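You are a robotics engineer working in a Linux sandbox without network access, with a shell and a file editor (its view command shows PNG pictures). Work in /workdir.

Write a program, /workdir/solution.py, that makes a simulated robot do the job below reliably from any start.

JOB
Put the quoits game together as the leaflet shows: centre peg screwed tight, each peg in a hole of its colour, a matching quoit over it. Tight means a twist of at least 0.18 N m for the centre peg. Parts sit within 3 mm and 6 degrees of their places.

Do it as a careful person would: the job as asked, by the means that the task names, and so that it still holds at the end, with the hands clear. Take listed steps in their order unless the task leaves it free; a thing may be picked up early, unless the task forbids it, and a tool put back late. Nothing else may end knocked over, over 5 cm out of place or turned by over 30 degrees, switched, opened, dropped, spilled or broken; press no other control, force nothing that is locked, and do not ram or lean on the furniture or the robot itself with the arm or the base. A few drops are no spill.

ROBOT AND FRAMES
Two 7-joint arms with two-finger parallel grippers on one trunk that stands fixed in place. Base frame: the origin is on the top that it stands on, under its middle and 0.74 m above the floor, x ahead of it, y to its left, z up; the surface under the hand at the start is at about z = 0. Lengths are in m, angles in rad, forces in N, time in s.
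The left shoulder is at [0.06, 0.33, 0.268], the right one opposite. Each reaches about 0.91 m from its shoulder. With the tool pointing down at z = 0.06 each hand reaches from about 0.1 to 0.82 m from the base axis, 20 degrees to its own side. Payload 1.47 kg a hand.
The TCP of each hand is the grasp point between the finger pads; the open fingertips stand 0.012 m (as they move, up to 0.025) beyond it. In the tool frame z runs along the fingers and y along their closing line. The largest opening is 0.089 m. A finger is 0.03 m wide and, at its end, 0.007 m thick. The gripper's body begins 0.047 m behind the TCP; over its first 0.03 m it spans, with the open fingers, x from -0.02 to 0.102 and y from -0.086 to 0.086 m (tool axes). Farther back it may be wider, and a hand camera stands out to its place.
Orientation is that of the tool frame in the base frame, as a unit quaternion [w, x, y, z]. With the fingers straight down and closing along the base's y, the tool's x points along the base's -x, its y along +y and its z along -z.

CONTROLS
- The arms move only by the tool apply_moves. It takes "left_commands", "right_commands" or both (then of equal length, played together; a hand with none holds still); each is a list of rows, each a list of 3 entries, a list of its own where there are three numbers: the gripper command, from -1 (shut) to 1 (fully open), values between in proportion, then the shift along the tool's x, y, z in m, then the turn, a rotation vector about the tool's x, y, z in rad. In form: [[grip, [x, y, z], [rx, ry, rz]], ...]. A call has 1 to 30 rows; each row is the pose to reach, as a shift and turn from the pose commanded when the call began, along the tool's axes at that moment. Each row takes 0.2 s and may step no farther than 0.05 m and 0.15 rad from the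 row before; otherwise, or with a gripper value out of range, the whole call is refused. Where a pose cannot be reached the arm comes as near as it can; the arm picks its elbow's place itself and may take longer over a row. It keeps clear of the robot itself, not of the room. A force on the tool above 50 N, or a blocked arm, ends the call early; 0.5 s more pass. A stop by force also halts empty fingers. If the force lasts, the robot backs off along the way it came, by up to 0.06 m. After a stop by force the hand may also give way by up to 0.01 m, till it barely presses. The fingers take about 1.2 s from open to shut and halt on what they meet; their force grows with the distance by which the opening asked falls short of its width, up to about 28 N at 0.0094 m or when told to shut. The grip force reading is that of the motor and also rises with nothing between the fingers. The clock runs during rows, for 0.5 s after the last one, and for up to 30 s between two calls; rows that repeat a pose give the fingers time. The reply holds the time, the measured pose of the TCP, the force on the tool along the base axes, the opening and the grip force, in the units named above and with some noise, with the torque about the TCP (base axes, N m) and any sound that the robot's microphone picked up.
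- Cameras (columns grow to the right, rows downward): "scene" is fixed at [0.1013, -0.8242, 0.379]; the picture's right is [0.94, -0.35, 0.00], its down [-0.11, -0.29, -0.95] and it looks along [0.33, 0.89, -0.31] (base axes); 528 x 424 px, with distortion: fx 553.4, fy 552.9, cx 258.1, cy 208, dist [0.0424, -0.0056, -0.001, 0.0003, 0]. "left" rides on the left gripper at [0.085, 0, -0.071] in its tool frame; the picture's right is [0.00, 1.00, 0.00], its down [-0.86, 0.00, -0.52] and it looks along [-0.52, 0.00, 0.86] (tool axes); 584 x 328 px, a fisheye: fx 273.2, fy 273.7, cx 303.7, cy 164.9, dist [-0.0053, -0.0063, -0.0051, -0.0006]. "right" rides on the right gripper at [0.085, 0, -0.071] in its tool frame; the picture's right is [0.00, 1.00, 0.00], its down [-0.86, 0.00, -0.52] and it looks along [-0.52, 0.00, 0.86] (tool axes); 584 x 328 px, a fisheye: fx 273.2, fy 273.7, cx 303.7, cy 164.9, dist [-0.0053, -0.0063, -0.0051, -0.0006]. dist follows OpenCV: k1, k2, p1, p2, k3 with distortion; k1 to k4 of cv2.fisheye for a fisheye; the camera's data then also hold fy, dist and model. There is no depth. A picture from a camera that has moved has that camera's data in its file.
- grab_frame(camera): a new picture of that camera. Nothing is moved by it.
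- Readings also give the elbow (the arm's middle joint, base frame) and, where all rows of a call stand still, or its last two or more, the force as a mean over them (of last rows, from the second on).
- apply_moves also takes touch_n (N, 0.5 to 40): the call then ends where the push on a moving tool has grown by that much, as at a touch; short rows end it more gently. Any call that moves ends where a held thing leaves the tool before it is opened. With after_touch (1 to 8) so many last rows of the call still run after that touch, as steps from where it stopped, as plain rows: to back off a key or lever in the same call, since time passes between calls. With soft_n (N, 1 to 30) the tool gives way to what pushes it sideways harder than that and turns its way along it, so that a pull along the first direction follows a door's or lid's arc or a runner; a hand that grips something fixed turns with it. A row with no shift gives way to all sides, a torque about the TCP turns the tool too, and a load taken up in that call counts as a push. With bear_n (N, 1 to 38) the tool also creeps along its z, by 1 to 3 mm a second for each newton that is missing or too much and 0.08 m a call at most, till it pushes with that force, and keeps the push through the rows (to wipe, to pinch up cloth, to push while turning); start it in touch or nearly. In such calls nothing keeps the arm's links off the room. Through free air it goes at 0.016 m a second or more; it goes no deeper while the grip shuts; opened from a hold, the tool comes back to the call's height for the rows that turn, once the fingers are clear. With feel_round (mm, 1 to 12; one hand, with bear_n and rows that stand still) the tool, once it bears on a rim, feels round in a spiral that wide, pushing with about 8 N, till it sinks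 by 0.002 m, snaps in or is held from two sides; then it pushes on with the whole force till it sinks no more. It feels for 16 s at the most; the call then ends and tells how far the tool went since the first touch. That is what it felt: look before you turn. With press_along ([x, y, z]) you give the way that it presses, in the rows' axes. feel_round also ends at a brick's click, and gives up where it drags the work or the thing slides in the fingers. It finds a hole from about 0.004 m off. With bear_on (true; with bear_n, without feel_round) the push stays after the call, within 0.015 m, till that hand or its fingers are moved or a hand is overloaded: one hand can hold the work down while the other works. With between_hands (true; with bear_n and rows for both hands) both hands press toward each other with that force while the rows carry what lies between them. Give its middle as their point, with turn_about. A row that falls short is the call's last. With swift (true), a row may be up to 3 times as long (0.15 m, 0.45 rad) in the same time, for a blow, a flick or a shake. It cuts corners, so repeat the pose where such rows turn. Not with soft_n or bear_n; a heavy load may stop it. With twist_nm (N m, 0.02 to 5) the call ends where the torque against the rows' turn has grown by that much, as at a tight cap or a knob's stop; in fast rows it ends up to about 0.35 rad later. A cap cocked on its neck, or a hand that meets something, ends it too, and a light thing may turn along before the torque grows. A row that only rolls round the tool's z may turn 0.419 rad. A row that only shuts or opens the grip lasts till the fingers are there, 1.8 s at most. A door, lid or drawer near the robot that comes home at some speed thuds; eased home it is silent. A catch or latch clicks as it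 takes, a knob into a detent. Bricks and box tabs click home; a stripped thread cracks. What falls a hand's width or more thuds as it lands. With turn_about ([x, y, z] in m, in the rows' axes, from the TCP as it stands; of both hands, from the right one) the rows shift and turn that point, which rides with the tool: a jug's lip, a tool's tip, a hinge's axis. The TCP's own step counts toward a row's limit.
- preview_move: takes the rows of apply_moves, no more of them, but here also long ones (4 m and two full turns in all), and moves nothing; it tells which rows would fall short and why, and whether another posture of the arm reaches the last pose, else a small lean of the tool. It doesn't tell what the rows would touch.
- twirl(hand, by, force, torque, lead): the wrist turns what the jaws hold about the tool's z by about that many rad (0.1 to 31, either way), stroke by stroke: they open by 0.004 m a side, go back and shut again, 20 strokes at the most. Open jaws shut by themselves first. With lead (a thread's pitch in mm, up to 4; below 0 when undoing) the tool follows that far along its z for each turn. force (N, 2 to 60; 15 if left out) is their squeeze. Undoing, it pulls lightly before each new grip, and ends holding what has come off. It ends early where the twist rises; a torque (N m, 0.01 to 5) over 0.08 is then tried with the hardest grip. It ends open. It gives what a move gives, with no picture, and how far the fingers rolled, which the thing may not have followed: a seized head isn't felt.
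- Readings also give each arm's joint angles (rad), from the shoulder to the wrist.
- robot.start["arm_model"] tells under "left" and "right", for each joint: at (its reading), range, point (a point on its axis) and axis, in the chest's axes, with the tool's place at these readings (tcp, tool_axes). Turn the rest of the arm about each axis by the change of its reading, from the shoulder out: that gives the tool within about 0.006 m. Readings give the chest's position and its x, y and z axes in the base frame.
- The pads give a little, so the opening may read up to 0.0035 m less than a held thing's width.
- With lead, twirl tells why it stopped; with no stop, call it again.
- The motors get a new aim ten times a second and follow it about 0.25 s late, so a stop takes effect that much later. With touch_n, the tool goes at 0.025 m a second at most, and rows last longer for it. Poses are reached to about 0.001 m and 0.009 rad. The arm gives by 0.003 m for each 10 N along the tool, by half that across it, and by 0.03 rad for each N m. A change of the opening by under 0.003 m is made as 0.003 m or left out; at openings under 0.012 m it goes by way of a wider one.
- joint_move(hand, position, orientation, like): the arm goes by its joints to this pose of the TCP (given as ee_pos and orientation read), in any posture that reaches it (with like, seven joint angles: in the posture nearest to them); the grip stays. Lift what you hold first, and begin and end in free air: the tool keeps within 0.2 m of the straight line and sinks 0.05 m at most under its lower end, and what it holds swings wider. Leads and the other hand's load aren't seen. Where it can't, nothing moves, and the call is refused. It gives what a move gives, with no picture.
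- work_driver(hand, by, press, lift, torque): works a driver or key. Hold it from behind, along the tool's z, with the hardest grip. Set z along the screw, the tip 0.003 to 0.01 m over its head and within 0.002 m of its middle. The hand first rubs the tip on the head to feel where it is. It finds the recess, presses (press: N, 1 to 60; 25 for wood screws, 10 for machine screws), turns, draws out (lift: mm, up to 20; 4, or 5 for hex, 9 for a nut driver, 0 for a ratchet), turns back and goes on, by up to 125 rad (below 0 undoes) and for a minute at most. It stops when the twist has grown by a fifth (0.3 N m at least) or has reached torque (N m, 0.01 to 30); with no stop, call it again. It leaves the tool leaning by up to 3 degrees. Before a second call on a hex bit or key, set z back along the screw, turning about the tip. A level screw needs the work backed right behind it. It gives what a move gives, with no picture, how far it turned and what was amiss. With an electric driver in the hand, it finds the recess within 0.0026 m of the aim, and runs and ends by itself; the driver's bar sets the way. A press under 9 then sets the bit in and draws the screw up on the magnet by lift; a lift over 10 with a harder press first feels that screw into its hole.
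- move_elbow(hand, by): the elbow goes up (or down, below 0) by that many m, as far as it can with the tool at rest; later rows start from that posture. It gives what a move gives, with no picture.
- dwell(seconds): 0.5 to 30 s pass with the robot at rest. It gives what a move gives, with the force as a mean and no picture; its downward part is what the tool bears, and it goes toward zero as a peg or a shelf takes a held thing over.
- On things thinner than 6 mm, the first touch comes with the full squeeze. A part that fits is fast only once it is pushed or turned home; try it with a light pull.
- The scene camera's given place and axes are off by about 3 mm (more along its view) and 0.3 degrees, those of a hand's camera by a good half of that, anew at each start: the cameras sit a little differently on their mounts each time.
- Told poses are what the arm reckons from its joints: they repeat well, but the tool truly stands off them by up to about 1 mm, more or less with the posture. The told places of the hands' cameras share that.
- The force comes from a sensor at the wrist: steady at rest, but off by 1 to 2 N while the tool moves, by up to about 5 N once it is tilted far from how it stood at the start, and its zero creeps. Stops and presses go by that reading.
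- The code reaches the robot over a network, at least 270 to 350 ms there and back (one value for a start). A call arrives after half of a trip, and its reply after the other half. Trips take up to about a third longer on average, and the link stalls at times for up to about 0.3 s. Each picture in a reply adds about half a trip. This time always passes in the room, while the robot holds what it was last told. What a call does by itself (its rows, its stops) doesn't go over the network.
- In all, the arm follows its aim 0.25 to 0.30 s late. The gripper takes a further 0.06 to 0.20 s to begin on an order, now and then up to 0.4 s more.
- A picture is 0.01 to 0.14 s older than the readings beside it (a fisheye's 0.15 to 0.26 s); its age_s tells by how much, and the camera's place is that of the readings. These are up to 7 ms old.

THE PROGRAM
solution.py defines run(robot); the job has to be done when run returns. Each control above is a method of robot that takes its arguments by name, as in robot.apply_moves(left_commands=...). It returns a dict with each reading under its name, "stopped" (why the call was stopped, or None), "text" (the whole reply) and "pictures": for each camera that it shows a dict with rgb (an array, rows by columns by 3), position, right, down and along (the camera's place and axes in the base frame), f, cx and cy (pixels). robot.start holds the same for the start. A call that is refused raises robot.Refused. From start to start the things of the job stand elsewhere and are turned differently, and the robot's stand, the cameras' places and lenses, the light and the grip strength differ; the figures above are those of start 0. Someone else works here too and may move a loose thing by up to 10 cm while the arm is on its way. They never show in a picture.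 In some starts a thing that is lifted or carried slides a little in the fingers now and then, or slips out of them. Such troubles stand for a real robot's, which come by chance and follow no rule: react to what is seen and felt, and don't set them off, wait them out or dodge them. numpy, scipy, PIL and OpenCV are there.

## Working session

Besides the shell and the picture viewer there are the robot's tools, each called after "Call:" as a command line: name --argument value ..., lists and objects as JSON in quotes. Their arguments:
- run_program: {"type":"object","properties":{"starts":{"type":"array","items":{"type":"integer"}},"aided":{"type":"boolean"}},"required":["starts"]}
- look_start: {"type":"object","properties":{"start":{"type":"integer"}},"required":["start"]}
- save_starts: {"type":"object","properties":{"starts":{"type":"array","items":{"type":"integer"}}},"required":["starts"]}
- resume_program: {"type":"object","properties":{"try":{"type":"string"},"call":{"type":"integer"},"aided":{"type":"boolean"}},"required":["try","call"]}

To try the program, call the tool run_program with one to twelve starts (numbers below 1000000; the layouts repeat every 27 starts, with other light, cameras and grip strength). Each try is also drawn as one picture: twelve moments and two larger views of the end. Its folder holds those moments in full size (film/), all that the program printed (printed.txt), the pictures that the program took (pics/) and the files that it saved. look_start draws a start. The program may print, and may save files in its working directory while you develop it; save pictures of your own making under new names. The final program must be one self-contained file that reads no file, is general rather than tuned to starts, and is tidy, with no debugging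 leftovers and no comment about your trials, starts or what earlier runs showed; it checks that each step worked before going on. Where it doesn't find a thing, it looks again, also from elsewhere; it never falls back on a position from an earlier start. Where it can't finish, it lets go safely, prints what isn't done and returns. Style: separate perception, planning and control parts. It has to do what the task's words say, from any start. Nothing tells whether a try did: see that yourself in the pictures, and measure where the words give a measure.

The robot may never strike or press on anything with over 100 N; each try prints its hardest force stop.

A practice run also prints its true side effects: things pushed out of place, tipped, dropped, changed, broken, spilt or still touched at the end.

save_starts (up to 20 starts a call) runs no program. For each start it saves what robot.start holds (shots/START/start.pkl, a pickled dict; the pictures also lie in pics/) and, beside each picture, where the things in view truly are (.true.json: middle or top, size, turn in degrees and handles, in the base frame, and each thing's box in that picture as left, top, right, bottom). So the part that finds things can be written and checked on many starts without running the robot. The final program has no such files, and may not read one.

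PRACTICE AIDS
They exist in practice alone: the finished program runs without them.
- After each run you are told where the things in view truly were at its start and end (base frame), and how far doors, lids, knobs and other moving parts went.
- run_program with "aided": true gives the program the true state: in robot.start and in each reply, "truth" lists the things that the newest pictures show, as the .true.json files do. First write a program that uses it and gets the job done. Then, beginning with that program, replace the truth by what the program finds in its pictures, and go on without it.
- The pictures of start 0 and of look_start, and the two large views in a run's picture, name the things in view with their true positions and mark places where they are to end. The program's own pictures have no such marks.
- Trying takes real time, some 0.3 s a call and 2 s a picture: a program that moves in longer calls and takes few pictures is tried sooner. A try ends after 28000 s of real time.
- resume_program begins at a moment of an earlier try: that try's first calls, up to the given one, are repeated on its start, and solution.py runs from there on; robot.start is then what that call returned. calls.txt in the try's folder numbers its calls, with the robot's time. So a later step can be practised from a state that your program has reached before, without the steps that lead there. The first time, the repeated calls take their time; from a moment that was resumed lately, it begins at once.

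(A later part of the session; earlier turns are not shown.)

```bash
cd /workdir; cat src/50_edges.py src/55_scene.py
```

```text
# ---- Exact poses from edges -------------------------------------------------

@dataclass
class Outline:
    """Edge points in a part's frame, their tangents, the way out of the part, and the colours inside."""
    points: np.ndarray
    along: np.ndarray
    out: np.ndarray
    colours: dict

    def where(self, keep):
        return Outline(self.points[keep], self.along[keep], self.out[keep], self.colours)


def tube_outline(centres, along, radius, eye, colours):
    along = np.broadcast_to(along, centres.shape)
    sight = eye - centres
    sight = sight - along * np.sum(sight * along, axis=1, keepdims=True)
    tip = np.minimum(radius / np.linalg.norm(sight, axis=1, keepdims=True), 0.9)
    side = np.cross(along, unit(sight)) * np.sqrt(1 - tip ** 2)
    out = np.vstack([unit(sight) * tip + side, unit(sight) * tip - side])
    return Outline(np.vstack([centres, centres]) + radius * out, np.vstack([along, along]), out, colours)


def rod_outline(start, end, radius, eye, colours):
    return tube_outline(lattice([0], [0], np.arange(start, end, 0.003)), UP, radius, eye, colours)


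def foot_outline(z, radius, eye, colours):
    """The stretch of a cylinder's lower rim that stands out against the background."""
    out = circle(1.0, 0.0, 40)
    rim = Outline(radius * out + z * UP, np.cross(UP, out), out - UP, colours)
    facing = np.sum(out * unit(eye - rim.points), axis=1)
    return rim.where(facing > 0.05 if eye[2] > z else facing < -0.05)


def head_outline(z, radius, eye, colours):
    sight = unit(eye - z * UP)
    across = unit(np.cross(sight, UP + 1e-6))
    out = circle(1.0, 0.0, 32)[:, :2] @ np.array([across, np.cross(sight, across)])
    return Outline(z * UP + radius * out, np.cross(sight, out), out, colours).where(out[:, 2] > -0.05)


def disc_outline(x, colour):
    out = circle(1.0, 0.0, 40)
    return Outline(circle(DISC_RADIUS, BAR[2], 40, x), np.cross(UP, out), out, {colour: 1.0})


def stud_hole_outline():
    out = -circle(1.0, 0.0, 20)
    return Outline(circle(STUD_HOLE_RADIUS, BAR[2], 20), np.cross(UP, out), out, {"wood": 1.0, "brown": -1.0})


def top_outline(size, xs, colours):
    """Stretches of the edges of a block's top."""
    sides = lattice(np.r_[-xs, xs], [-size[1] / 2, size[1] / 2], [size[2]])
    ends = lattice([-size[0] / 2, size[0] / 2], np.linspace(-0.35, 0.35, 4) * size[1], [size[2]])
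    out = np.vstack([np.sign(sides) * [0, 1, 0], np.sign(ends) * [1, 0, 0]])
    return Outline(np.vstack([sides, ends]), np.cross(UP, out), out, colours)


def quoit_outlines(view, quoit, eye):
    """The coloured sleeves, wherever the picture shows them, and the rope; undersides are lost in shadow."""
    centres = circle(QUOIT_RADIUS, QUOIT_TUBE, 72)
    sleeve = view.sample(carry(quoit.pose, centres))[0][:, COLOURS.index(quoit.colour)] > 0.5
    outlines = [tube_outline(centres[where], unit(np.cross(UP, centres[where])), radius, eye, {colour: 1.0})
                for where, radius, colour in ((sleeve, QUOIT_TUBE, quoit.colour), (~sleeve, ROPE_RADIUS, "wood"))]
    return [outline.where(outline.out[:, 2] > -0.3) for outline in outlines]


def outlines_of(view, part):
    """The part's edges as a view's camera sees them."""
    own, eye = {part.colour: 1.0}, carry(inverse(part.pose), view.eye)
    if part.kind == "bar":
        hole = [stud_hole_outline()] if part.name == "upper bar" and part.pose[2, 3] > 0.015 else []
        return hole + [disc_outline(HOLE_OFFSET, part.colour), disc_outline(-HOLE_OFFSET, part.colour),
                       top_outline(BAR, np.linspace(0.03, 0.085, 8), {"wood": 1.0, "brown": -0.7})]
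    if part.kind == "holder":
        outline = top_outline(HOLDER, np.linspace(0.005, 0.095, 8), {"mat": -1.0})
        outline.points[np.sum(outline.out * (eye - outline.points), axis=1) > 0, 2] = 0  # the foot of the sides in view
        return [outline]
    if part.kind == "quoit":
        return quoit_outlines(view, part, eye)
    if part.kind == "centre peg":
        return [foot_outline(0.0, COLLAR_RADIUS, eye, own), rod_outline(0.002, COLLAR_LENGTH - 0.001, COLLAR_RADIUS, eye, own),
                rod_outline(COLLAR_LENGTH + 0.005, 0.089, CENTRE_RADIUS, eye, own),
                head_outline(CENTRE_LENGTH - CENTRE_RADIUS, CENTRE_RADIUS, eye, own)]
    outlines = [foot_outline(TENON_LENGTH, PEG_RADIUS, eye, own), rod_outline(TENON_LENGTH + 0.002, 0.072, PEG_RADIUS, eye, own),
                head_outline(PEG_LENGTH - PEG_RADIUS, PEG_RADIUS, eye, own)]
    return outlines + [foot_outline(0.0, TENON_RADIUS, eye, {"wood": 1.0})] * int(part.lying)


@dataclass
class Edges:
    """Outline points matched to a picture: where each was found, and how far it is trusted."""
    view: View
    points: np.ndarray
    found: np.ndarray
    normals: np.ndarray
    weights: np.ndarray

    def misses(self, pose, camera=None):
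        return np.sum((self.view.project(carry(pose, self.points), camera) - self.found) * self.normals, axis=1)

    def support(self, pose):
        """The share of the outline in view that lies on an edge."""
        if len(self.points) < 12:
            return 0.0
        return np.mean((self.weights > 0.2) & (np.abs(self.misses(pose)) < 1.2))


def match_edges(view, pose, outlines, reach):
    """Looks across the outlines, `reach` pixels each way, for where the part's colours end."""
    steps = np.arange(-reach - 3.5, reach + 3.51, 0.5)
    matched = []
    for outline in outlines:
        outline = outline.where(view.sees(carry(pose, outline.points)) if len(outline.points) else [])
        if not len(outline.points):
            continue
        uv, ahead, beyond = (view.project(carry(pose, outline.points + 1e-4 * way)) for way in (0, outline.along, outline.out))
        normals = unit((ahead - uv)[:, ::-1] * [1, -1])
        normals *= np.sign(np.sum(normals * (beyond - uv), axis=1, keepdims=True))
        lines = uv[:, None] + steps[:, None] * normals[:, None]
        inside = pixels_at(view.shares, lines) @ np.array([outline.colours.get(colour, 0.0) for colour in COLOURS])
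        drop = (inside[:, :-8] - inside[:, 8:])[:, 3:-3]
        rough = np.argmax(drop * (1 - 0.3 * (steps[7:-7] / reach) ** 2), axis=1) + 7
        shade = np.sqrt(pixels_at(view.rgb, lines))
        rows = np.arange(len(uv))[:, None]
        window = rough[:, None] + np.arange(-5, 6)
        contrast = shade[rows[:, 0], rough + 6] - shade[rows[:, 0], rough - 6]
        slope = np.sum((shade[rows, window + 1] - shade[rows, window - 1]) * unit(contrast)[:, None], axis=-1)
        slope = np.maximum(slope - 0.5 * slope.max(axis=1, keepdims=True), 0) + 1e-9
        offset = np.sum(slope * steps[window], axis=1) / slope.sum(axis=1)
        weights = ramp(drop[rows[:, 0], rough - 7], 0.15, 0.5) * ramp(np.linalg.norm(contrast, axis=1), 0.3, 1.2)
        matched.append((outline.points, uv + offset[:, None] * normals, normals, weights))
    empty = (np.zeros((0, 3)), np.zeros((0, 2)), np.zeros((0, 2)), np.zeros(0))
    return Edges(view, *map(np.concatenate, zip(empty, *matched)))


def match_part(view, part, reach):
    return match_edges(view, part.pose, outlines_of(view, part), reach)


def adjust(misses, weights, spreads, start, scale):
    """Robust least squares for unknowns that are expected within `spreads` of zero."""
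    values = np.array(start, float)
    free = np.flatnonzero(spreads)
    for _ in range(4):
        miss = misses(values)
        slopes = np.array([misses(values + 1e-5 * np.eye(len(values))[k]) - miss for k in free]).T / 1e-5
        trust = weights / (1 + (miss / scale) ** 2) ** 2 / scale ** 2
        prior = 1 / np.asarray(spreads)[free] ** 2
        values[free] -= np.linalg.solve(slopes.T @ (slopes * trust[:, None]) + np.diag(prior),
                                        slopes.T @ (trust * miss) + prior * values[free])
    return values


def nudge(values):
    return shift(*values[:3]) @ turn(*values[3:])


ON_TABLE = (0.01, 0.01, 0, 0, 0, 0.1)
NEAR_TABLE = (0.01, 0.01, 0.002, 0.002, 0.002, 0.1)
IN_HAND = (0.006, 0.002, 0.003, 0.03, 0.1, 0.03)
ROD_IN_HAND = (0.003, 0.002, 0.003, 0, 0, 0)
MOUNT = (0.0015, 0.0015, 0.002, 0.003, 0.003, 0.003)


def fit(view, part, spreads=ON_TABLE, frame=None, reaches=(7, 4, 2, 2), outlines=None):
    """Shifts and turns a part, along and about the axes of `frame`, onto its edges in a picture.

    Returns the support that the edges give, and the part in its new pose.
    """
    frame = shift(*part.middle) if frame is None else frame
    local, values = inverse(frame) @ part.pose, np.zeros(6)
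    for reach in reaches:
        edges = match_edges(view, part.pose, outlines, reach) if outlines else match_part(view, part, reach)
        if edges.weights.sum() < 5:
            return 0.0, part
        values = adjust(lambda v: edges.misses(frame @ nudge(v) @ local), edges.weights, spreads, values, 0.45 * reach)
        part = part.at(frame @ nudge(values) @ local)
    return edges.support(part.pose), part


def along_sight(eye, pose, point, height):
    """Slides a pose along the line of sight through one of its points, until that point is at this height.

    A picture tells directions far better than distances. Two things that are placed in this way
    share the camera's errors, so that these drop out of the way from one to the other.
    """
    place = carry(pose, point)
    return shift(*(place - eye) * (height - place[2]) / (place[2] - eye[2])) @ pose


def fit_bar(view, bar, point, reaches=(7, 4, 2, 2)):
    """Like `fit`, for a bar on the table, with the best accuracy at one point of its top."""
    support, found = fit(view, bar, NEAR_TABLE, reaches=reaches)
    x, y, _ = carry(along_sight(view.eye, found.pose, point, BAR[2]), point)
    return support, bar.at(flat_pose(x, y, heading(found.pose)) @ shift(-point[0], -point[1]))


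def depth_misfit(view, part):
    """How far along its view a camera has to move for a flat part to have its true size; None if it hardly shows."""
    def camera(v):
        return view.pose @ shift(z=v[0])

    def pose(v):
        return part.pose @ flat_pose(*v[1:])

    values, trial = np.zeros(4), copy.copy(view)
    for reach in (5, 3, 2):
        edges = match_part(trial, part.at(pose(values)), reach)
        if edges.weights.sum() < 25:
            return None
        values = adjust(lambda v: edges.misses(pose(v), camera(v)), edges.weights, (0.004, 0.01, 0.01, 0.05), values, 0.4 * reach)
        trial.pose = camera(values)
    return values[0] if edges.support(pose(values)) > 0.5 else None


def calibrate(views, parts, mount):
    """The camera's true place on its mount: the one at which all views agree on where the parts are."""
    poses, values = [part.pose for part in parts], np.zeros(6 + 3 * len(parts))
    values[:6] = np.r_[mount[:3, 3], rotvec(mount)]

    def placed(v, k):
        return poses[k] @ flat_pose(*v[6 + 3 * k:9 + 3 * k])

    for reach in (4, 2, 2):
        seen = []
        for view in views:
            view.pose = view.given @ nudge(values[:6])
            seen += [(k, match_part(view, part.at(placed(values, k)), reach)) for k, part in enumerate(parts)
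                     if np.linalg.norm(part.middle - view.eye) < min(0.6, 1.8 * view.eye[2])]
        seen = [(k, edges) for k, edges in seen if edges.weights.sum() > 15]
        if not seen:
            return mount
        values = adjust(lambda v: np.concatenate([e.misses(placed(v, k), e.view.given @ nudge(v[:6])) for k, e in seen]),
                        0.2 * np.concatenate([edges.weights for _, edges in seen]),
                        np.r_[MOUNT, [0.01, 0.01, 0.05] * len(parts)], values, 0.4 * reach)
    for view in views:
        view.pose = view.given @ nudge(values[:6])
    return nudge(values[:6])
# ---- Keeping track of the parts ---------------------------------------------

def recognise(view, part):
    """Support for a part close to where it is expected, and the part as the picture shows it."""
    score, part = sharpen(view, part, turning=part.kind in ("bar", "holder") or part.lying)
    if score < 0.12:
        return 0.0, part
    if part.kind == "bar":
        return fit_bar(view, part, BAR[2] * UP)
    fits = [fit(view, part)]
    if part.lying and part.kind == "centre peg":  # its colour doesn't tell its head from its foot
        fits.append(fit(view, part.at(lying_pose(part, *part.middle[:2], np.arctan2(*-part.pose[1::-1, 2])))))
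    return max(fits, key=lambda item: item[0])


def in_plain_view(view, part):
    distance = np.linalg.norm(part.middle - view.eye)
    share = view.sees(part.placed_balls()[:, :3]).mean()
    return distance < min(0.5, 1.7 * view.eye[2]) and share > (0.3 if part.kind == "bar" else 0.55)


def presence(view, parts):
    """The share of the parts' places that shows their colours; None if too little of them is in view."""
    shares, weight = view.sample(np.vstack([part.placed_balls()[:, :3] for part in parts]))
    colours = {part.colour for part in parts} | {"wood" for part in parts if not part.is_rod}
    if np.mean(weight > 0) > 0.2:
        return shares[weight > 0][:, [COLOURS.index(colour) for colour in colours]].max(axis=1).mean()
    return None


def is_in_place(view, seat, found):
    """Whether a part sits as it should. Only a free view from above tells a quoit's place exactly."""
    tolerance = 0.003
    if found.kind == "quoit":
        slant = np.arccos(unit(view.eye - found.middle)[2])
        hidden = 1 - view.sees(carry(seat.pose, circle(DISC_RADIUS))).mean()
        tolerance = 0.0023 + 0.0003 * seat.refits + 0.003 * max(ramp(slant, 0.25, 0.6), ramp(hidden, 0.3, 0.7))
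    square = found.kind != "bar" or abs(wrap(heading(found.pose) - heading(seat.pose), np.pi)) < np.radians(4)
    return square and lean(found.pose) < np.radians(6) and apart(found.pose, seat.pose) < tolerance


def overlap(part, other):
    ours, theirs = part.placed_balls(), other.placed_balls()
    return np.any(np.linalg.norm(ours[:, None, :3] - theirs[:, :3], axis=-1) < 0.8 * (ours[:, None, 3] + theirs[:, 3]))


def find_in_hand(view, part, tool):
    """Support for a held part, and the part as the picture shows it, also if it has slid in the fingers."""
    spreads = ROD_IN_HAND if part.is_rod else IN_HAND
    pitches = np.array([0.08, 0.17, 0.3] + [0.42, 0.55, 0.7] * (part.kind == "bar"))
    swung = [tool @ shift(x, 0, z) @ turn(y=pitch) @ inverse(tool) @ part.pose
             for x, z, pitch in lattice([0, -0.008, 0.008], [0, 0.008], np.r_[0, pitches, -pitches])]
    elsewhere = [part.pose @ shift(x) for x in np.linspace(-0.1, 0.1, 21) if part.kind == "bar"]
    support, found = fit(view, part, spreads, tool)
    for poses in (swung, elsewhere):
        fits = [fit(view, part.at(pose), spreads, tool) for pose in poses if support < 0.6]
        support, found = max([(support, found)] + [item for item in fits if item[0] > support + 0.15], key=lambda item: item[0])
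    point = {"bar": BAR[2], "peg": TENON_LENGTH, "centre peg": 0.0}[part.kind] * UP
    risen = (found.pose @ inverse(part.pose) @ tool - tool)[2, 3]
    if abs(risen) < 0.007:  # the height in the fingers is known better than the picture tells it
        found = found.at(along_sight(view.eye, found.pose, point, carry(found.pose, point)[2] - risen))
    return support, found


def find_quoit_in_hand(view, quoit, tool, squeeze):
    """Like `find_in_hand`. The fingers flatten a quoit along their closing line; it can only slide across that."""
    level = flat_pose(*tool[:2, 3], np.arctan2(-tool[0, 1], tool[1, 1]))
    flattened = tool @ np.diag([1, 1 - QUOIT_GIVE * squeeze, 1, 1]) @ inverse(tool) @ quoit.pose
    fits = [fit(view, quoit.at(shift(*x * level[:3, 0]) @ flattened), (0.006, 0.002, 0, 0, 0, 0), level)
            for x in (0, -0.008, 0.008)]
    support, found = max(fits[:1] + [item for item in fits if item[0] > fits[0][0] + 0.1], key=lambda item: item[0])
    slide = (found.pose - flattened)[:3, 3] @ level[:3, 0]
    return support, quoit.at(shift(*slide * level[:3, 0]) @ quoit.pose)


class Scene:
    """What is known of the room and the parts: which are found, where they are and which are in place."""

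    def __init__(self, room):
        self.room, self.parts, self.held = room, [], None
        self.missing = game_parts()
        self.lower, self.upper, self.centre = self.missing[:3]
        self.seats = seats_of(self.lower, self.upper)
        self.holder = Part("holder", "brown", np.eye(4))
        self.missing.insert(0, self.holder)

    @property
    def built(self):
        return [seat.part for seat in self.seats if seat.part]

    @property
    def loose(self):
        return [part for part in self.parts if part not in self.built + [self.held, self.holder]]

    def lose(self, part):
        if part in self.parts:
            self.parts.remove(part)
            self.missing.append(part)

    def relocate(self, part, pose):
        """Gives a part a new pose; what is built on a bar goes with it."""
        if part not in self.built or part.kind != "bar":
            part.pose = pose
            return
        part.pose = nearest_same(part, pose, part.pose)
        other = self.upper if part is self.lower else self.lower
        if other in self.built:
            askew = wrap(heading(other.pose) - heading(pose) - np.pi / 2, np.pi)
            other.pose = flat_pose(*pose[:2, 3], heading(other.pose) - askew + np.clip(askew, -NOTCH_PLAY, NOTCH_PLAY))
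        for seat in self.seats[2:]:
            if seat.part:
                seat.part.pose = seat.pose

    def candidates(self, colour_map, part, least):
        """Where a missing part may be, as (score, part), the best first."""
        ways = [part.at(np.eye(4) if part.lying or part.pose[2, 3] > 0.01 else shift(z=part.pose[2, 3]))]
        ways += [part.at(lying_pose(part))] if part.is_rod else []
        ways += [part.at(shift(z=BAR[2]))] if part.kind == "quoit" and self.upper in self.built else []
        found = [item for way in ways for item in search(colour_map, self.room, way, least)]
        if part.kind == "peg" and self.holder in self.parts:
            in_holes = [sharpen(colour_map, part.at(self.holder.pose @ shift(x, 0, PEG_FOOT)), False) for x in HOLDER_HOLES]
            found = [item for item in found if item[1].lying or not self.over_holder(item[1], 0.02)]
            found += [(np.sqrt(score), peg) for score, peg in in_holes if score > least / 2]
        found.sort(key=lambda item: -item[0])
        alike = [other for other in self.parts if other is not part and (other.kind, other.colour) == (part.kind, part.colour)]
        return [(score, candidate) for score, candidate in found if not any(overlap(candidate, other) for other in alike)
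                and (not on_the_cross(candidate) or apart(candidate.pose, self.lower.pose) < BAR[0] / 2)]

    def take_stock(self, views):
        """Looks for the missing parts; returns points at which a closer look may find the rest."""
        colour_map, hints = ColourMap(views, self.room.table[:3, 3], 0.82, 0.004), []
        for part in list(self.missing):
            found = self.candidates(colour_map, part, 0.12)
            if found and found[0][0] > 0.36:
                self.relocate(part, found[0][1].pose)
                self.missing.remove(part)
                self.parts.append(part)
            else:
                hints += [candidate.middle for _, candidate in found[:2]]
        weight = ndimage.uniform_filter(np.minimum(colour_map.sheet(1)[..., -1], 8), 15)[::10, ::10].ravel()
        places = lattice(colour_map.xs[::10], colour_map.ys[::10], [0])
        last_seen = [part.middle * [1, 1, 0] for part in self.missing if part is not self.holder] or [np.zeros(3)]
        places = places[np.argsort(weight + 12 * np.linalg.norm(places[:, None] - last_seen, axis=-1).min(axis=1))]
        return hints + list(places[self.room.openness(places, 0.03) > 0.03])

    def track(self, view, wanted=None):
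        """Brings the poses of the flat parts, and of the wanted one, up to date; returns those that the picture shows."""
        view = view.without([self.held] if self.held else [])
        bare = view.without([part for part in self.built if part.kind != "bar"])
        seen = []
        for part in sorted(self.parts, key=lambda part: part is wanted):
            own = bare if part in self.built else view
            passed_over = part is self.held or part.kind != "bar" and (part in self.built or part.is_rod and not part.lying)
            if part not in self.parts or part is not wanted and (passed_over or not in_plain_view(own, part)):
                continue
            support, found = self.find_on_cross(view, part, part) if on_the_cross(part) else recognise(own, part)
            if support < 0.5:
                support, found = self.find_moved(view, part, 0.85 if part is wanted else 0.6)
            if support >= 0.5:
                if part is self.holder and np.abs(nearest_same(part, found.pose, part.pose) - part.pose).max() > 0.15:
                    self.lose_pegs_in_holder()
                self.relocate(part, found.pose)
                seen.append(part)
        return seen

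    def find_moved(self, view, part, doubt):
        """Like `recognise`, for a part that somebody may have moved, with all that is built on it.

        It has to show less than `doubt` at its old place, and clearly more at the new one.
        """
        whole = self.built if part in self.built else [part]
        before = presence(view, whole)
        if before is None or before > doubt:
            return 0.0, part
        view = view.without([other for other in self.parts if other.colour == part.colour and other.kind != "bar" and other not in whole])
        for _, candidate in self.candidates(ColourMap([view], part.middle, 0.28, 0.003), part, 0.3):
            support, found = recognise(view, candidate)
            move = found.pose @ inverse(part.pose)
            after = presence(view, [other.at(move @ other.pose) for other in whole]) or 0.0
            if support > 0.6 and after > max(before + 0.15, 0.7) and np.linalg.norm(found.middle - part.middle) < 0.2:
                return support, found
        return 0.0, part

    def lose_pegs_in_holder(self):
        for part in self.loose:
            if part.kind == "peg" and self.over_holder(part):
                self.lose(part)

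    def over_holder(self, part, margin=0.0):
        local = np.abs(carry(inverse(self.holder.pose), part.middle)) - margin
        return self.holder in self.parts and local[0] < HOLDER[0] / 2 and local[1] < HOLDER[1] / 2

    def measure_seat(self, view, seat):
        """Fits the bar that carries a seat, and at a peg's hole the disc round it, to a close picture."""
        view = view.without([part for part in self.parts if part is self.held or part.is_rod or part.kind == "quoit"])
        x = HOLE_OFFSET * np.sign(seat.local[0, 3])
        support, bar = fit_bar(view, seat.bar, np.array([x, 0, BAR[2]]), (5, 3, 2, 2))
        if support > 0.5 and x:
            _, bar = fit(view, bar, (0.001, 0.001, 0, 0, 0, 0), reaches=(2, 2), outlines=[disc_outline(x, bar.colour)])
        if support > 0.5:
            self.relocate(seat.bar, bar.pose)
        return support > 0.5

    def sees_seat(self, view, seat):
        """Measures a seat as well as the picture allows; returns whether it shows the seat's bar, or the cross."""
        return (self.measure_seat(view, seat) or seat.bar in self.track(view, seat.bar)
                or len(self.built) > 2 and (presence(view.without([self.held] if self.held else []), self.built) or 0.0) > 0.8)

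    def find_on_cross(self, view, part, expected):
        """Support for a peg or quoit close to where it is expected on the cross, and the part as the picture shows it."""
        view = view.without([other for other in self.built if other.is_rod and other is not part])
        outlines = [outline.where(~self.lost_against_bars(view, carry(expected.pose, outline.points), outline.colours))
                    for outline in outlines_of(view, expected)]
        spreads = (0.0005, 0.0005, 0, 0.04, 0.04, 0) if part.is_rod else (0.01, 0.01, 0, 0, 0, 0)
        return fit(view, expected, spreads, expected.pose, (10, 6, 3, 2, 2), outlines)

    def lost_against_bars(self, view, points, colours):
        """Which points of an outline lie in front of wood or of a disc that has the outline's own colour."""
        behind = view.eye + (points - view.eye) * (view.eye[2] - BAR[2]) / (view.eye[2] - points[:, 2:])
        x, y, _ = np.abs([carry(inverse(bar.pose), behind) for bar in (self.lower, self.upper)]).transpose(2, 0, 1)
        if "wood" in colours:
            return np.any((x < BAR[0] / 2 + 0.002) & (y < BAR[1] / 2 + 0.002), axis=0)
        return np.any(np.hypot(x - HOLE_OFFSET, y) < DISC_RADIUS + 0.002, axis=0)

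    def find_seated(self, view, seat):
        """Support for the part of a seat, and the part as the picture shows it."""
        expected = seat.part.at(seat.pose)
        if expected.kind == "bar":
            return recognise(view.without([other for other in self.built if other.kind != "bar"]), expected)
        return self.find_on_cross(view, seat.part, expected)
```

```bash
cd /workdir; cat src/60_plan.py
```

```text
# =============================================================================
# PLANNING
# =============================================================================

# ---- Grips ------------------------------------------------------------------

WIDTH = {"bar": BAR[1], "quoit": 2 * QUOIT_TUBE, "peg": 2 * PEG_RADIUS, "centre peg": 2 * CENTRE_RADIUS}
OPENING = {"bar": 0.066, "quoit": 0.032, "peg": 0.038, "centre peg": 0.046}
RELEASE = {"bar": 0.058, "quoit": 0.021, "peg": 0.032, "centre peg": 0.04}
PALM = 0.047  # how far behind the TCP the gripper's body begins
LIFT = 0.105
STROKE = 4.4  # how far the wrist turns the centre peg at a time
NO_BALLS = np.zeros((0, 4))


def opening_for(part):
    return RELEASE[part.kind] if on_the_cross(part) else OPENING[part.kind]


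def holds(part, gap):
    """Whether shut fingers at this opening have the part between them; the pads give a little."""
    return -0.0045 < gap - WIDTH[part.kind] < (0.0065 if part.kind == "quoit" else 0.003)


def centred(part, planned, tool):
    """The grip once the shutting fingers have centred and squared the part."""
    error = inverse(tool) @ nearest_same(part, part.pose, tool @ planned) @ inverse(planned)
    return shift(error[0, 3], 0, error[2, 3]) @ turn(y=rotvec(error)[1]) @ planned


def resting_pose(part):
    """The pose into which a part settles when it is let go of."""
    x, y, z = part.pose[:3, 3]
    if part.lying:
        return lying_pose(part, *part.middle[:2], np.arctan2(part.pose[1, 2], part.pose[0, 2]))
    levels = {"bar": [0.0], "peg": [0.0, BAR[2] - TENON_LENGTH]}.get(part.kind, [0.0, BAR[2]])
    return flat_pose(x, y, heading(part.pose), min(levels, key=lambda level: abs(level - z)))


def low_grip(part, pose, point, yaw, degrees):
    """Fingers on a part that lies on the table, their lowest corner just clear of it."""
    pitch, tip = np.radians(degrees), finger_reach(WIDTH[part.kind])
    axes = tool_down(yaw, pitch)
    x, y, _ = point - carry(axes, [-0.016 * np.clip(degrees / 45, -1, 1), 0, tip])
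    return inverse(shift(x, y, 0.002 + tip * np.cos(pitch) + 0.016 * abs(np.sin(pitch))) @ axes) @ pose


def wall_radius(degrees):
    """From a held quoit's middle to that of the fingers; the more upright the inner pad, the longer the chord it spans."""
    return QUOIT_RADIUS - 0.0022 + 0.0012 * ramp(abs(degrees), 0, 45)


def grips_of(part):
    """Ways to hold a part, as (cost, the part's pose in the tool frame), the cheapest first."""
    if part.kind == "bar":  # beside the middle, which has to stay free for the other bar
        grips = [(far + facing + tilt, low_grip(part, shift(), np.array([x, 0, 0]), yaw, degrees))
                 for x, far in ((-0.045, 0), (-0.07, 1.5)) for yaw, facing in ((0, 0), (np.pi, 0.6))
                 for degrees, tilt in ((0, 0), (22, 0.4), (-22, 0.8), (40, 1.2))]
    elif part.kind == "quoit":  # by its wall, tilted so that the hand passes beside the peg
        grips = [(cost, low_grip(part, shift(), np.array([0, side * wall_radius(degrees), 0]), 0, degrees))
                 for degrees, cost in ((50, 0), (58, 0.6), (35, 0.8), (0, 0.9), (20, 1.0), (-22, 1.4)) for side in (1, -1)]
    elif part.lying:  # from the head's side, so that it can be stood up
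        pose = lying_pose(part)
        grips = [(cost, low_grip(part, pose, carry(pose, [0, 0, 0.64 * part.rod[1]]), yaw, degrees))
                 for yaw, degrees, cost in ((np.pi, 45, 0), (np.pi, 55, 0.3), (np.pi, 35, 0.6),
                                            (np.pi, 0, 1), (0, 0, 1), (0, 35, 1.5))]
    else:
        grips = [(cost, inverse(shift(z=0.07) @ tool_down(0, np.radians(degrees)) @ shift(z=-0.007)))
                 for degrees, cost in ((0, 0), (18, 0.7), (-18, 1.0), (36, 1.6), (-36, 2.2))]
    return sorted(grips, key=lambda grip: grip[0])


def shows_fit(part, grip, steepness=0.48):
    """Whether the camera looks steeply enough on the upper bar's hole to bring it over the stud."""
    return part.name != "upper bar" or unit(carry(inverse(grip), EYE) - BAR[2] * UP)[2] > steepness


def same_poses(part, pose):
    """The poses in which a part looks the same as in this one."""
    count = 2 if part.kind == "bar" else 1 if part.at(pose).lying else 24
    return pose @ flat_poses([[0, 0]], np.arange(count) * 2 * np.pi / count)


class HoleSearch:
    """The odds on where a hole is, round its measured place, after the touches that missed it."""

    def __init__(self):
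        steps = np.linspace(-0.003, 0.003, 31)
        self.offsets = lattice(steps, steps, [0])[:, :2].reshape(31, 31, 2)
        self.odds = (1 + np.sum(self.offsets ** 2, axis=-1) / 0.0009 ** 2) ** -2

    def missed(self, offset):
        self.odds *= 0.15 + 0.85 * ramp(np.linalg.norm(self.offsets - offset, axis=-1), 0.0003, 0.0007)

    def best(self):
        return self.offsets.reshape(-1, 2)[np.argmax(ndimage.gaussian_filter(self.odds, 2.0))]


def gap_between(centres, radii, others, other_radii):
    """Least gap between each of a stack of sphere sets and another set, or the same stack of sets."""
    squares = (np.sum(centres ** 2, axis=-1)[..., None] + np.sum(others ** 2, axis=-1)[..., None, :]
               - 2 * centres @ np.swapaxes(others, -1, -2))
    return np.min(np.sqrt(np.maximum(squares, 0)) - radii[:, None] - other_radii, axis=(-2, -1))


# ---- Postures and paths -----------------------------------------------------

PARK_SHAPES = ((-0.45, 0, 1.25, 0, 2.1, 0), (0.2, 0, 0.75, 0, 1.5, 0), (-0.3, 0, 1.8, 0, 1.6, 0))  # joints 2 to 7
LEVERS = np.array([0.8, 0.8, 0.5, 0.6, 0.3, 0.35, 0.2])  # how far the arm may move for each radian of a joint
AT_REST = 0.6  # an arm whose joints are this close to a rest, in all, may stay as it is


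class Space:
    """The room that one arm has: solids, spheres of the other arm, the table and the arm itself."""
    LINK_MARGIN = 0.01

    def __init__(self, arm, solids, spheres):
        self.arm, self.solids, self.spheres = arm, solids, spheres
        self.bounds = [np.abs(s.pose[:3, :3]) @ s.half + s.rounding for s in solids]

    def room_for(self, centres, radii):
        room = np.full(len(centres), 0.05)
        low, high = (centres - radii[:, None]).min(axis=1), (centres + radii[:, None]).max(axis=1)
        for solid, bound in zip(self.solids, self.bounds):
            near = np.all((low - 0.05 < solid.pose[:3, 3] + bound) & (high + 0.05 > solid.pose[:3, 3] - bound), axis=1)
            if near.any():
                room[near] = np.minimum(room[near], np.min(solid.distance(centres[near]) - radii, axis=1))
        return np.minimum(room, gap_between(centres, radii, self.spheres[:, :3], self.spheres[:, 3]))

    def hand_room(self, poses, tool_balls):
        """Clearance of the hand alone; its fingertips may come down to the table."""
        centres = tool_balls[:, :3] @ poses[:, :3, :3].transpose(0, 2, 1) + poses[:, None, :3, 3]
        floor = np.min(centres[..., 2] - 1.15 * tool_balls[:, 3], axis=1) + 0.0005
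        own = self.arm.link_balls[self.arm.ball_link == 0]
        room = np.minimum(self.room_for(centres, tool_balls[:, 3]), gap_between(centres, tool_balls[:, 3], own[:, :3], own[:, 3]))
        return np.minimum(room, np.where(floor > 0, floor + 0.012, floor))

    def arm_room(self, postures, tool_balls):
        """Clearance of the links from everything, and of the hand from the links."""
        centres, radii = self.arm.spheres(postures, tool_balls)
        link = np.r_[self.arm.ball_link, np.full(len(tool_balls), 7)]
        moving, outer, inner = (link > 1) & (link < 7), link > 4, link < 3
        own = gap_between(centres[:, outer], radii[outer], centres[:, inner], radii[inner])
        floor = np.min(centres[:, moving, 2] - radii[moving], axis=1)
        return np.min([own, floor, self.room_for(centres[:, moving], radii[moving])], axis=0) - self.LINK_MARGIN

    def room(self, postures, tool_balls):
        postures = np.atleast_2d(postures)
        return np.minimum(self.arm_room(postures, tool_balls), self.hand_room(self.arm.tool(postures), tool_balls))

    def clearances(self, postures, tool_balls):
        """One column for each kind of clearance that a path has to keep."""
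        return self.room(postures, tool_balls)[:, None]


class CarryingSpace(Space):
    """A space for a load that may swing in the fingers or slip: it stays low and over the open table."""

    def __init__(self, space, table, load):
        super().__init__(space.arm, space.solids, space.spheres)
        self.table, self.swung = table, np.vstack([moved_balls(turn(y=pitch), load) for pitch in (-0.45, 0.45)])

    def clearances(self, postures, tool_balls):
        poses = self.arm.tool(postures)
        return np.c_[self.room(postures, tool_balls), self.hand_room(poses, self.swung),
                     self.table.openness(poses[:, :3, 3], 0.08), 0.32 - poses[:, 2, 3]]


def awkwardness(arm, postures):
    """Cost of postures: a swung elbow, a flipped or straight wrist, a stretched arm, joints near their stops."""
    _, _, twist, elbow, wrist, bend, roll = postures.T
    to_stop = np.minimum(postures - arm.limits[:, 0], arm.limits[:, 1] - postures)
    return (0.7 * twist ** 2 + 0.2 * wrist ** 2 + 0.04 * roll ** 2 + 1.5 * (bend < 0) + 2 * ramp(elbow, 1.2, 0.55)
            + 2 * ramp(np.abs(bend), 0.45, 0.1) + np.sum(ramp(to_stop, 0.45, 0.1), axis=1))


def waypoints(arm, ends, random, count):
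    """Postures to try on the way between two others: these two raised or drawn in, then ever more unlike ones."""
    poses = arm.tool(ends)
    for rise, draw in ((0.05, 0), (0.12, 0), (0.05, 0.3), (0.22, 0)):
        moved = poses.copy()
        moved[:, :3, 3] += rise * UP + draw * (arm.shoulder - poses[:, :3, 3]) * [1, 1, 0]
        postures, missing = arm.follow(ends, moved)
        yield from postures[missing < 0.02]
    for spread in np.linspace(0.5, 2.0, count):
        posture = ends[0] + random.uniform(-0.1, 1.1) * (ends[1] - ends[0])
        posture += spread * random.normal([0, -0.25, 0, -0.1, 0, 0.2, 0], [0.3, 0.35, 0.15, 0.4, 0.3, 0.4, 0.5])
        if random.uniform(0.6, 2.4) < spread:
            posture[1:6] = random.normal([-0.5, 0, 1.6, 0, 1.5], [0.3, 0.3, 0.6, 0.6, 0.5])
        yield posture


def find_path(space, start, goal, tool_balls, random, tries):
    """Postures between which the arm can go straight, in its joints, from start to goal.

    Trees of free routes grow from both ends until they meet. Close to the ends less clearance will do.
    """
    arm, ends = space.arm, np.array([start, goal])
    at_ends = space.clearances(ends, tool_balls) - 0.002
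    growth = np.where(at_ends < 0, 0.3, 0.12)
    end_balls = arm.spheres(ends, tool_balls)[0]

    def advance(a, b):
        """How far the straight way is free, as a share."""
        count = int(np.abs(b - a) @ LEVERS / 0.025) + 2
        for first in range(0, count, 20):
            postures = np.linspace(a, b, count)[first:first + 20]
            from_ends = np.linalg.norm(arm.spheres(postures, tool_balls)[0][:, None] - end_balls, axis=-1).max(axis=-1)
            needed = np.minimum(np.min(at_ends + growth * np.maximum(from_ends - 0.03, 0)[..., None], axis=1), 0.02)
            blocked = np.flatnonzero(np.any(space.clearances(postures, tool_balls) <= needed, axis=1))
            if len(blocked):
                return max(first + blocked[0] - 3, 0) / count
        return 1.0

    def grow(tree, target):
        route = tree[np.argmin(np.linalg.norm((np.array([route[-1] for route in tree]) - target) * LEVERS, axis=1))]
        share = advance(route[-1], target)
        if share:
            tree.append(route + [route[-1] + share * (target - route[-1])])
        return share

    def straightened(route):
        last = next(k for k in reversed(range(len(route))) if k == 1 or advance(route[0], route[k]) == 1)
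        return [route[last]] + (straightened(route[last:]) if last < len(route) - 1 else [])

    if advance(start, goal) == 1:
        return [goal]
    trees = [[start]], [[goal]]
    for k, target in enumerate(waypoints(arm, ends, random, tries)):
        if arm.within_limits(target) and grow(trees[k % 2], target) and grow(trees[1 - k % 2], trees[k % 2][-1][-1]) == 1:
            return straightened(trees[0][-1] + trees[1][-1][-2::-1])
    return None


def legs_of(arm, start, goal):
    """Splits a joint move so that on each leg the tool stays near its straight line."""
    points = arm.tool(np.linspace(start, goal, 9))[:, :3, 3]
    strays = np.linalg.norm(points - np.linspace(points[0], points[-1], 9), axis=1).max()
    if strays < 0.1 and points[:, 2].min() > min(points[[0, -1], 2]) - 0.025:
        return [goal]
    return legs_of(arm, start, (start + goal) / 2) + legs_of(arm, (start + goal) / 2, goal)


@dataclass
class Reach:
    """A way for a hand to come straight down to a pose."""
    hand: str
    contact: np.ndarray
    lift: float
    posture: np.ndarray  # above the contact pose by `lift`
    trail: np.ndarray  # the postures from there on, of which the other arm has to keep clear
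    tool_balls: np.ndarray
    cost: float
    grip: np.ndarray = None


def other_hand(hand):
    return HANDS[hand == "left"]


def cheapest(reaches):
    return min((reach for reach in reaches if reach), key=lambda reach: reach.cost, default=None)


class Planner:
    """Plans moves among `parts`, from the arms' present `postures`; it keeps both lists by reference."""

    def __init__(self, arms, room, parts, postures):
        self.arms, self.room, self.parts, self.postures = arms, room, parts, postures
        self.fixtures = mast_solids() + room.solids() + [s for arm in arms.values() for s in foot_solids(arm)]
        self.attempt, self.failures = None, []  # the contact pose tried last, and those that went wrong
        self.random = np.random.default_rng(0)
        self.parks = {hand: np.vstack([self.parks_of(hand, shape) for shape in PARK_SHAPES]) for hand in HANDS}

    def parks_of(self, hand, shape):
        """Rests of one shape to which the arm can turn freely from above the table."""
        arm = self.arms[hand]
        parks = np.array([[yaw, *shape] for yaw in np.linspace(-2.8, 2.8, 33)])
        runs, _ = ndimage.label(self.space(hand, []).room(parks, hand_balls(FULL_GAP)) > 0.025)
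        distances = np.linalg.norm(arm.tool(parks)[:, :3, 3] - self.room.table[:3, 3], axis=1)
        return parks[(runs > 0) & (runs == runs[np.argmin(distances + 9 * (runs == 0))])]

    def space(self, hand, parts, other_posture=None):
        """Without a posture, only the column of the other arm counts."""
        other = self.arms[other_hand(hand)]
        if other_posture is None:
            spheres = np.vstack([other.link_balls[other.ball_link == 0], balls(other.shoulder - [[0, 0, 0.06], [0, 0, 0]], 0.07)])
        else:
            centres, radii = other.spheres(other_posture, hand_balls(FULL_GAP))
            spheres = np.c_[centres[0], radii + 0.005]
        return Space(self.arms[hand], self.fixtures + [s for part in parts for s in part.solids()], spheres)

    def avoid_last_attempt(self):
        if self.attempt is not None:
            self.failures.append(self.attempt)
        self.attempt = None

    def others(self, part):
        return [other for other in self.parts if other is not part]

    def parks_beside(self, hand, trail, tool_balls):
        """Rests for the other arm that are clear of these postures, the best first: its present one, if that will do."""
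        other = other_hand(hand)
        arm, parks, present = self.arms[other], self.parks[other], self.postures[other]
        if np.abs(parks - present).sum(axis=1).min() < AT_REST:
            parks = np.vstack([parks, present])
        own, own_radii = self.arms[hand].spheres(trail, tool_balls)
        centres, radii = arm.spheres(parks, hand_balls(FULL_GAP))
        gaps = np.min([gap_between(centres, radii, step, own_radii) for step in own], axis=0)
        effort = np.abs(parks - present).sum(axis=1)
        costs = 0.15 * effort - np.abs(arm.tool(parks)[:, 1, 3]) - 0.5 * (effort == 0) + 6 * ramp(gaps, 0.1, 0.02)
        return [parks[k] for k in np.argsort(costs) if gaps[k] > 0.02]

    def reach(self, hand, contacts, costs, gaps, parts, load=NO_BALLS, lifts=(LIFT,), spin=0.0):
        """The cheapest of the contact poses that the hand can come down to, or None.

        `gaps` are the openings that the hand will have there, `load` the spheres of what it takes
        or brings, and `spin` how far it will roll each way about its z.
        """
        arm, space = self.arms[hand], self.space(hand, parts)
        empty = np.vstack([hand_balls(gap) for gap in gaps])
        laden = np.vstack([empty, load])
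        costs = np.broadcast_to(costs, len(contacts))
        for failure in self.failures:
            costs = costs + 1.5 * (np.max(np.abs(contacts - failure) * [1, 1, 1, 10], axis=(1, 2)) < 0.4)
        postures, index = arm.postures(contacts, (0, 0.35, -0.35, 0.75, -0.75, 1.2, -1.2))
        best = None
        for extra, lift in enumerate(lifts if len(index) else ()):
            room = np.full(len(contacts), -1.0)
            alive = np.unique(index)
            room[alive] = space.hand_room(contacts[alive], empty)
            heights = np.linspace(0, lift, int(lift / 0.02) + 1)[1:]
            for height in heights:
                alive = alive[room[alive] > 0.002]
                if len(alive):
                    raised = shift(z=height) @ contacts[alive]
                    room[alive] = np.minimum(room[alive], space.hand_room(raised, laden if height > 0.03 else empty))
            totals = (costs[index] + 0.8 * extra + 2 * ramp(room[index], 0.014, 0.002) + awkwardness(arm, postures)
                      + 0.04 * np.abs(postures - self.postures[hand]).sum(axis=1) + 2 * bool(spin) * np.abs(postures[:, 6]))
            order = [k for k in np.argsort(totals) if room[index[k]] > 0.002]
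            if order:
                order = np.array(order)[space.arm_room(postures[order], empty) > 0]
            for k in order[:12]:
                if best and best.cost <= totals[k]:
                    break
                contact = contacts[index[k]]
                ways = [[shift(z=height) @ contact for height in np.linspace(0, lift, 3)]]
                ways += [[contact @ turn(z=roll) for roll in np.linspace(0, side * spin, 7)] for side in (1, -1) if spin]
                trails = [self.trail(space, postures[k], way, empty) for way in ways]
                if all(trail is not None for trail in trails) and self.parks_beside(hand, np.vstack(trails), laden):
                    tight = ramp(space.arm_room(np.vstack(trails), empty).min(), 0.02, 0)
                    best = cheapest([best, Reach(hand, contact, lift, trails[0][-1], np.vstack(trails), laden, totals[k] + tight)])
        return best

    @staticmethod
    def trail(space, posture, poses, tool_balls):
        """The postures that the arm passes when its rows lead through these poses, if it has room."""
        trail = []
        for pose in poses:
            (reached,), missing = space.arm.follow(posture, pose)
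            if missing[0] > 0.001 or (trail and np.abs(reached - posture)[:6].max() > 0.7):
                return None
            posture = reached
            trail.append(posture)
        trail = np.array(trail)
        fine = space.arm.within_limits(trail).all() and trail[:, 3].min() > 0.55 and space.room(trail, tool_balls).min() > 0
        return trail if fine else None

    def picking(self, hand, part, grip, parts=None):
        reach = self.reach(hand, same_poses(part, part.pose) @ inverse(grip), 0.0, (opening_for(part), WIDTH[part.kind]),
                           self.others(part) if parts is None else parts, moved_balls(grip, part.balls()),
                           (LIFT,) if on_the_cross(part) else (LIFT, 0.06))
        return reach and replace(reach, grip=grip)

    def placing(self, hand, part, grip, goals, parts=None, spin=0.0, lift=LIFT):
        poses = np.concatenate([same_poses(part, goal) for goal in goals])
        reach = self.reach(hand, poses @ inverse(grip), 0.0, (RELEASE[part.kind],),
                           self.others(part) if parts is None else parts, moved_balls(grip, part.balls()), (lift,), spin)
        return reach and replace(reach, grip=grip)

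    def turning(self, peg, parts=None):
        """The way to hold the centre peg from above with room for a whole stroke."""
        return cheapest(self.placing(hand, peg, grips_of(peg)[0][1], [peg.pose], parts, STROKE / 2) for hand in HANDS)

    def transfer(self, part, goals, hands=HANDS, parts=None, fitting=True):
        """The best way to take a part with which the same hand can bring it to one of the goals."""
        best = None
        for cost, grip in grips_of(part):
            for hand in hands if shows_fit(part, grip) or not fitting else ():
                if best and best.cost < cost + (2.0 if part.kind == "quoit" else 0.5):
                    return best
                pick = self.picking(hand, part, grip, parts)
                place = pick and self.placing(hand, part, grip, goals, parts)
                if place:
                    trail = self.whole_trail(pick, place)
                    best = cheapest([best, replace(pick, cost=cost + pick.cost + place.cost, trail=trail)])
        return best

    def whole_trail(self, pick, place):
        """As much of a transfer as the other arm can keep clear of in one rest."""
        both = np.vstack([pick.trail, place.trail])
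        for trail in (np.vstack([both, np.linspace(pick.posture, place.posture, 7)]), both):
            if self.parks_beside(pick.hand, trail, pick.tool_balls):
                return trail
        return pick.trail

    def still_fits(self, reach, contact, part, tool_balls):
        """Whether a reach also serves for a contact pose that a closer look has corrected."""
        change = inverse(reach.contact) @ contact
        if np.linalg.norm(change[:3, 3]) > 0.025 or np.linalg.norm(rotvec(change)) > 0.2:
            return False
        way = np.array([shift(z=height) @ contact for height in np.linspace(0, reach.lift, 6)])
        return self.space(reach.hand, self.others(part)).hand_room(way, tool_balls).min() > 0

    def picking_cost(self, hand, part):
        """What it costs this hand to take the part, with only tall neighbours in the way."""
        tall = [other for other in self.others(part) if other.kind in ("peg", "holder")]
        best = np.inf
        for cost, grip in grips_of(part):
            reach = cost + 0.5 < best and self.picking(hand, part, grip, tall)
            if reach:
                best = min(best, cost + reach.cost)
        return best

    def viewing(self, target, height, avoid=()):
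        """A pose from which a hand's camera has a free view of a point, unlike the eyes in `avoid`."""
        poses, costs = [], []
        for yaw in np.arange(12) * np.pi / 6:
            for pitch, cost in ((0.35, 0), (0.15, 0.6), (0.55, 0.6), (0, 1.3), (0.75, 1.4), (-0.25, 2.2), (1.15, 2.4)):
                for distance in (height, 1.4 * height):
                    poses.append(shift(*target) @ tool_down(yaw, pitch) @ shift(*-(EYE + distance * GAZE)))
                    costs.append(cost + 2 * (distance / height - 1))
        poses, costs = np.array(poses), np.array(costs)
        eyes = poses[:, :3, :3] @ EYE + poses[:, :3, 3]
        sight = eyes[:, None] + np.linspace(0, 0.85, 12)[:, None] * (target - eyes[:, None])
        for eye in avoid:
            costs = costs + 4 * ramp(np.linalg.norm(eyes - eye, axis=1), 0.15, 0.03)
        reaches = []
        for hand in HANDS:
            arm = self.arms[hand]
            columns = arm.link_balls[arm.ball_link < 2]
            free = np.minimum(self.space(hand, []).room_for(sight, np.zeros(12)),
                              gap_between(sight, np.zeros(12), columns[:, :3], columns[:, 3])) > 0.012
            if free.any():
                reaches.append(self.reach(hand, poses[free], costs[free], (FULL_GAP,), self.parts, lifts=(0.0,)))
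        return cheapest(reaches)

    def path(self, hand, goal, gap, load, parts):
        """The legs of a free way to a posture."""
        start, tool_balls = self.postures[hand], np.vstack([hand_balls(gap), load])
        free = self.space(hand, parts, self.postures[other_hand(hand)])
        searches = [(CarryingSpace(free, self.room, load), 300)] * bool(len(load)) + [(free, 1500)]
        for space, tries in searches if free.room(goal, tool_balls)[0] > -0.003 else ():
            path = find_path(space, start, goal, tool_balls, self.random, tries)
            if path:
                return [leg for a, b in zip([start] + path, path) for leg in legs_of(self.arms[hand], a, b)]
        raise NoWay(f"the {hand} arm finds no free way")
```

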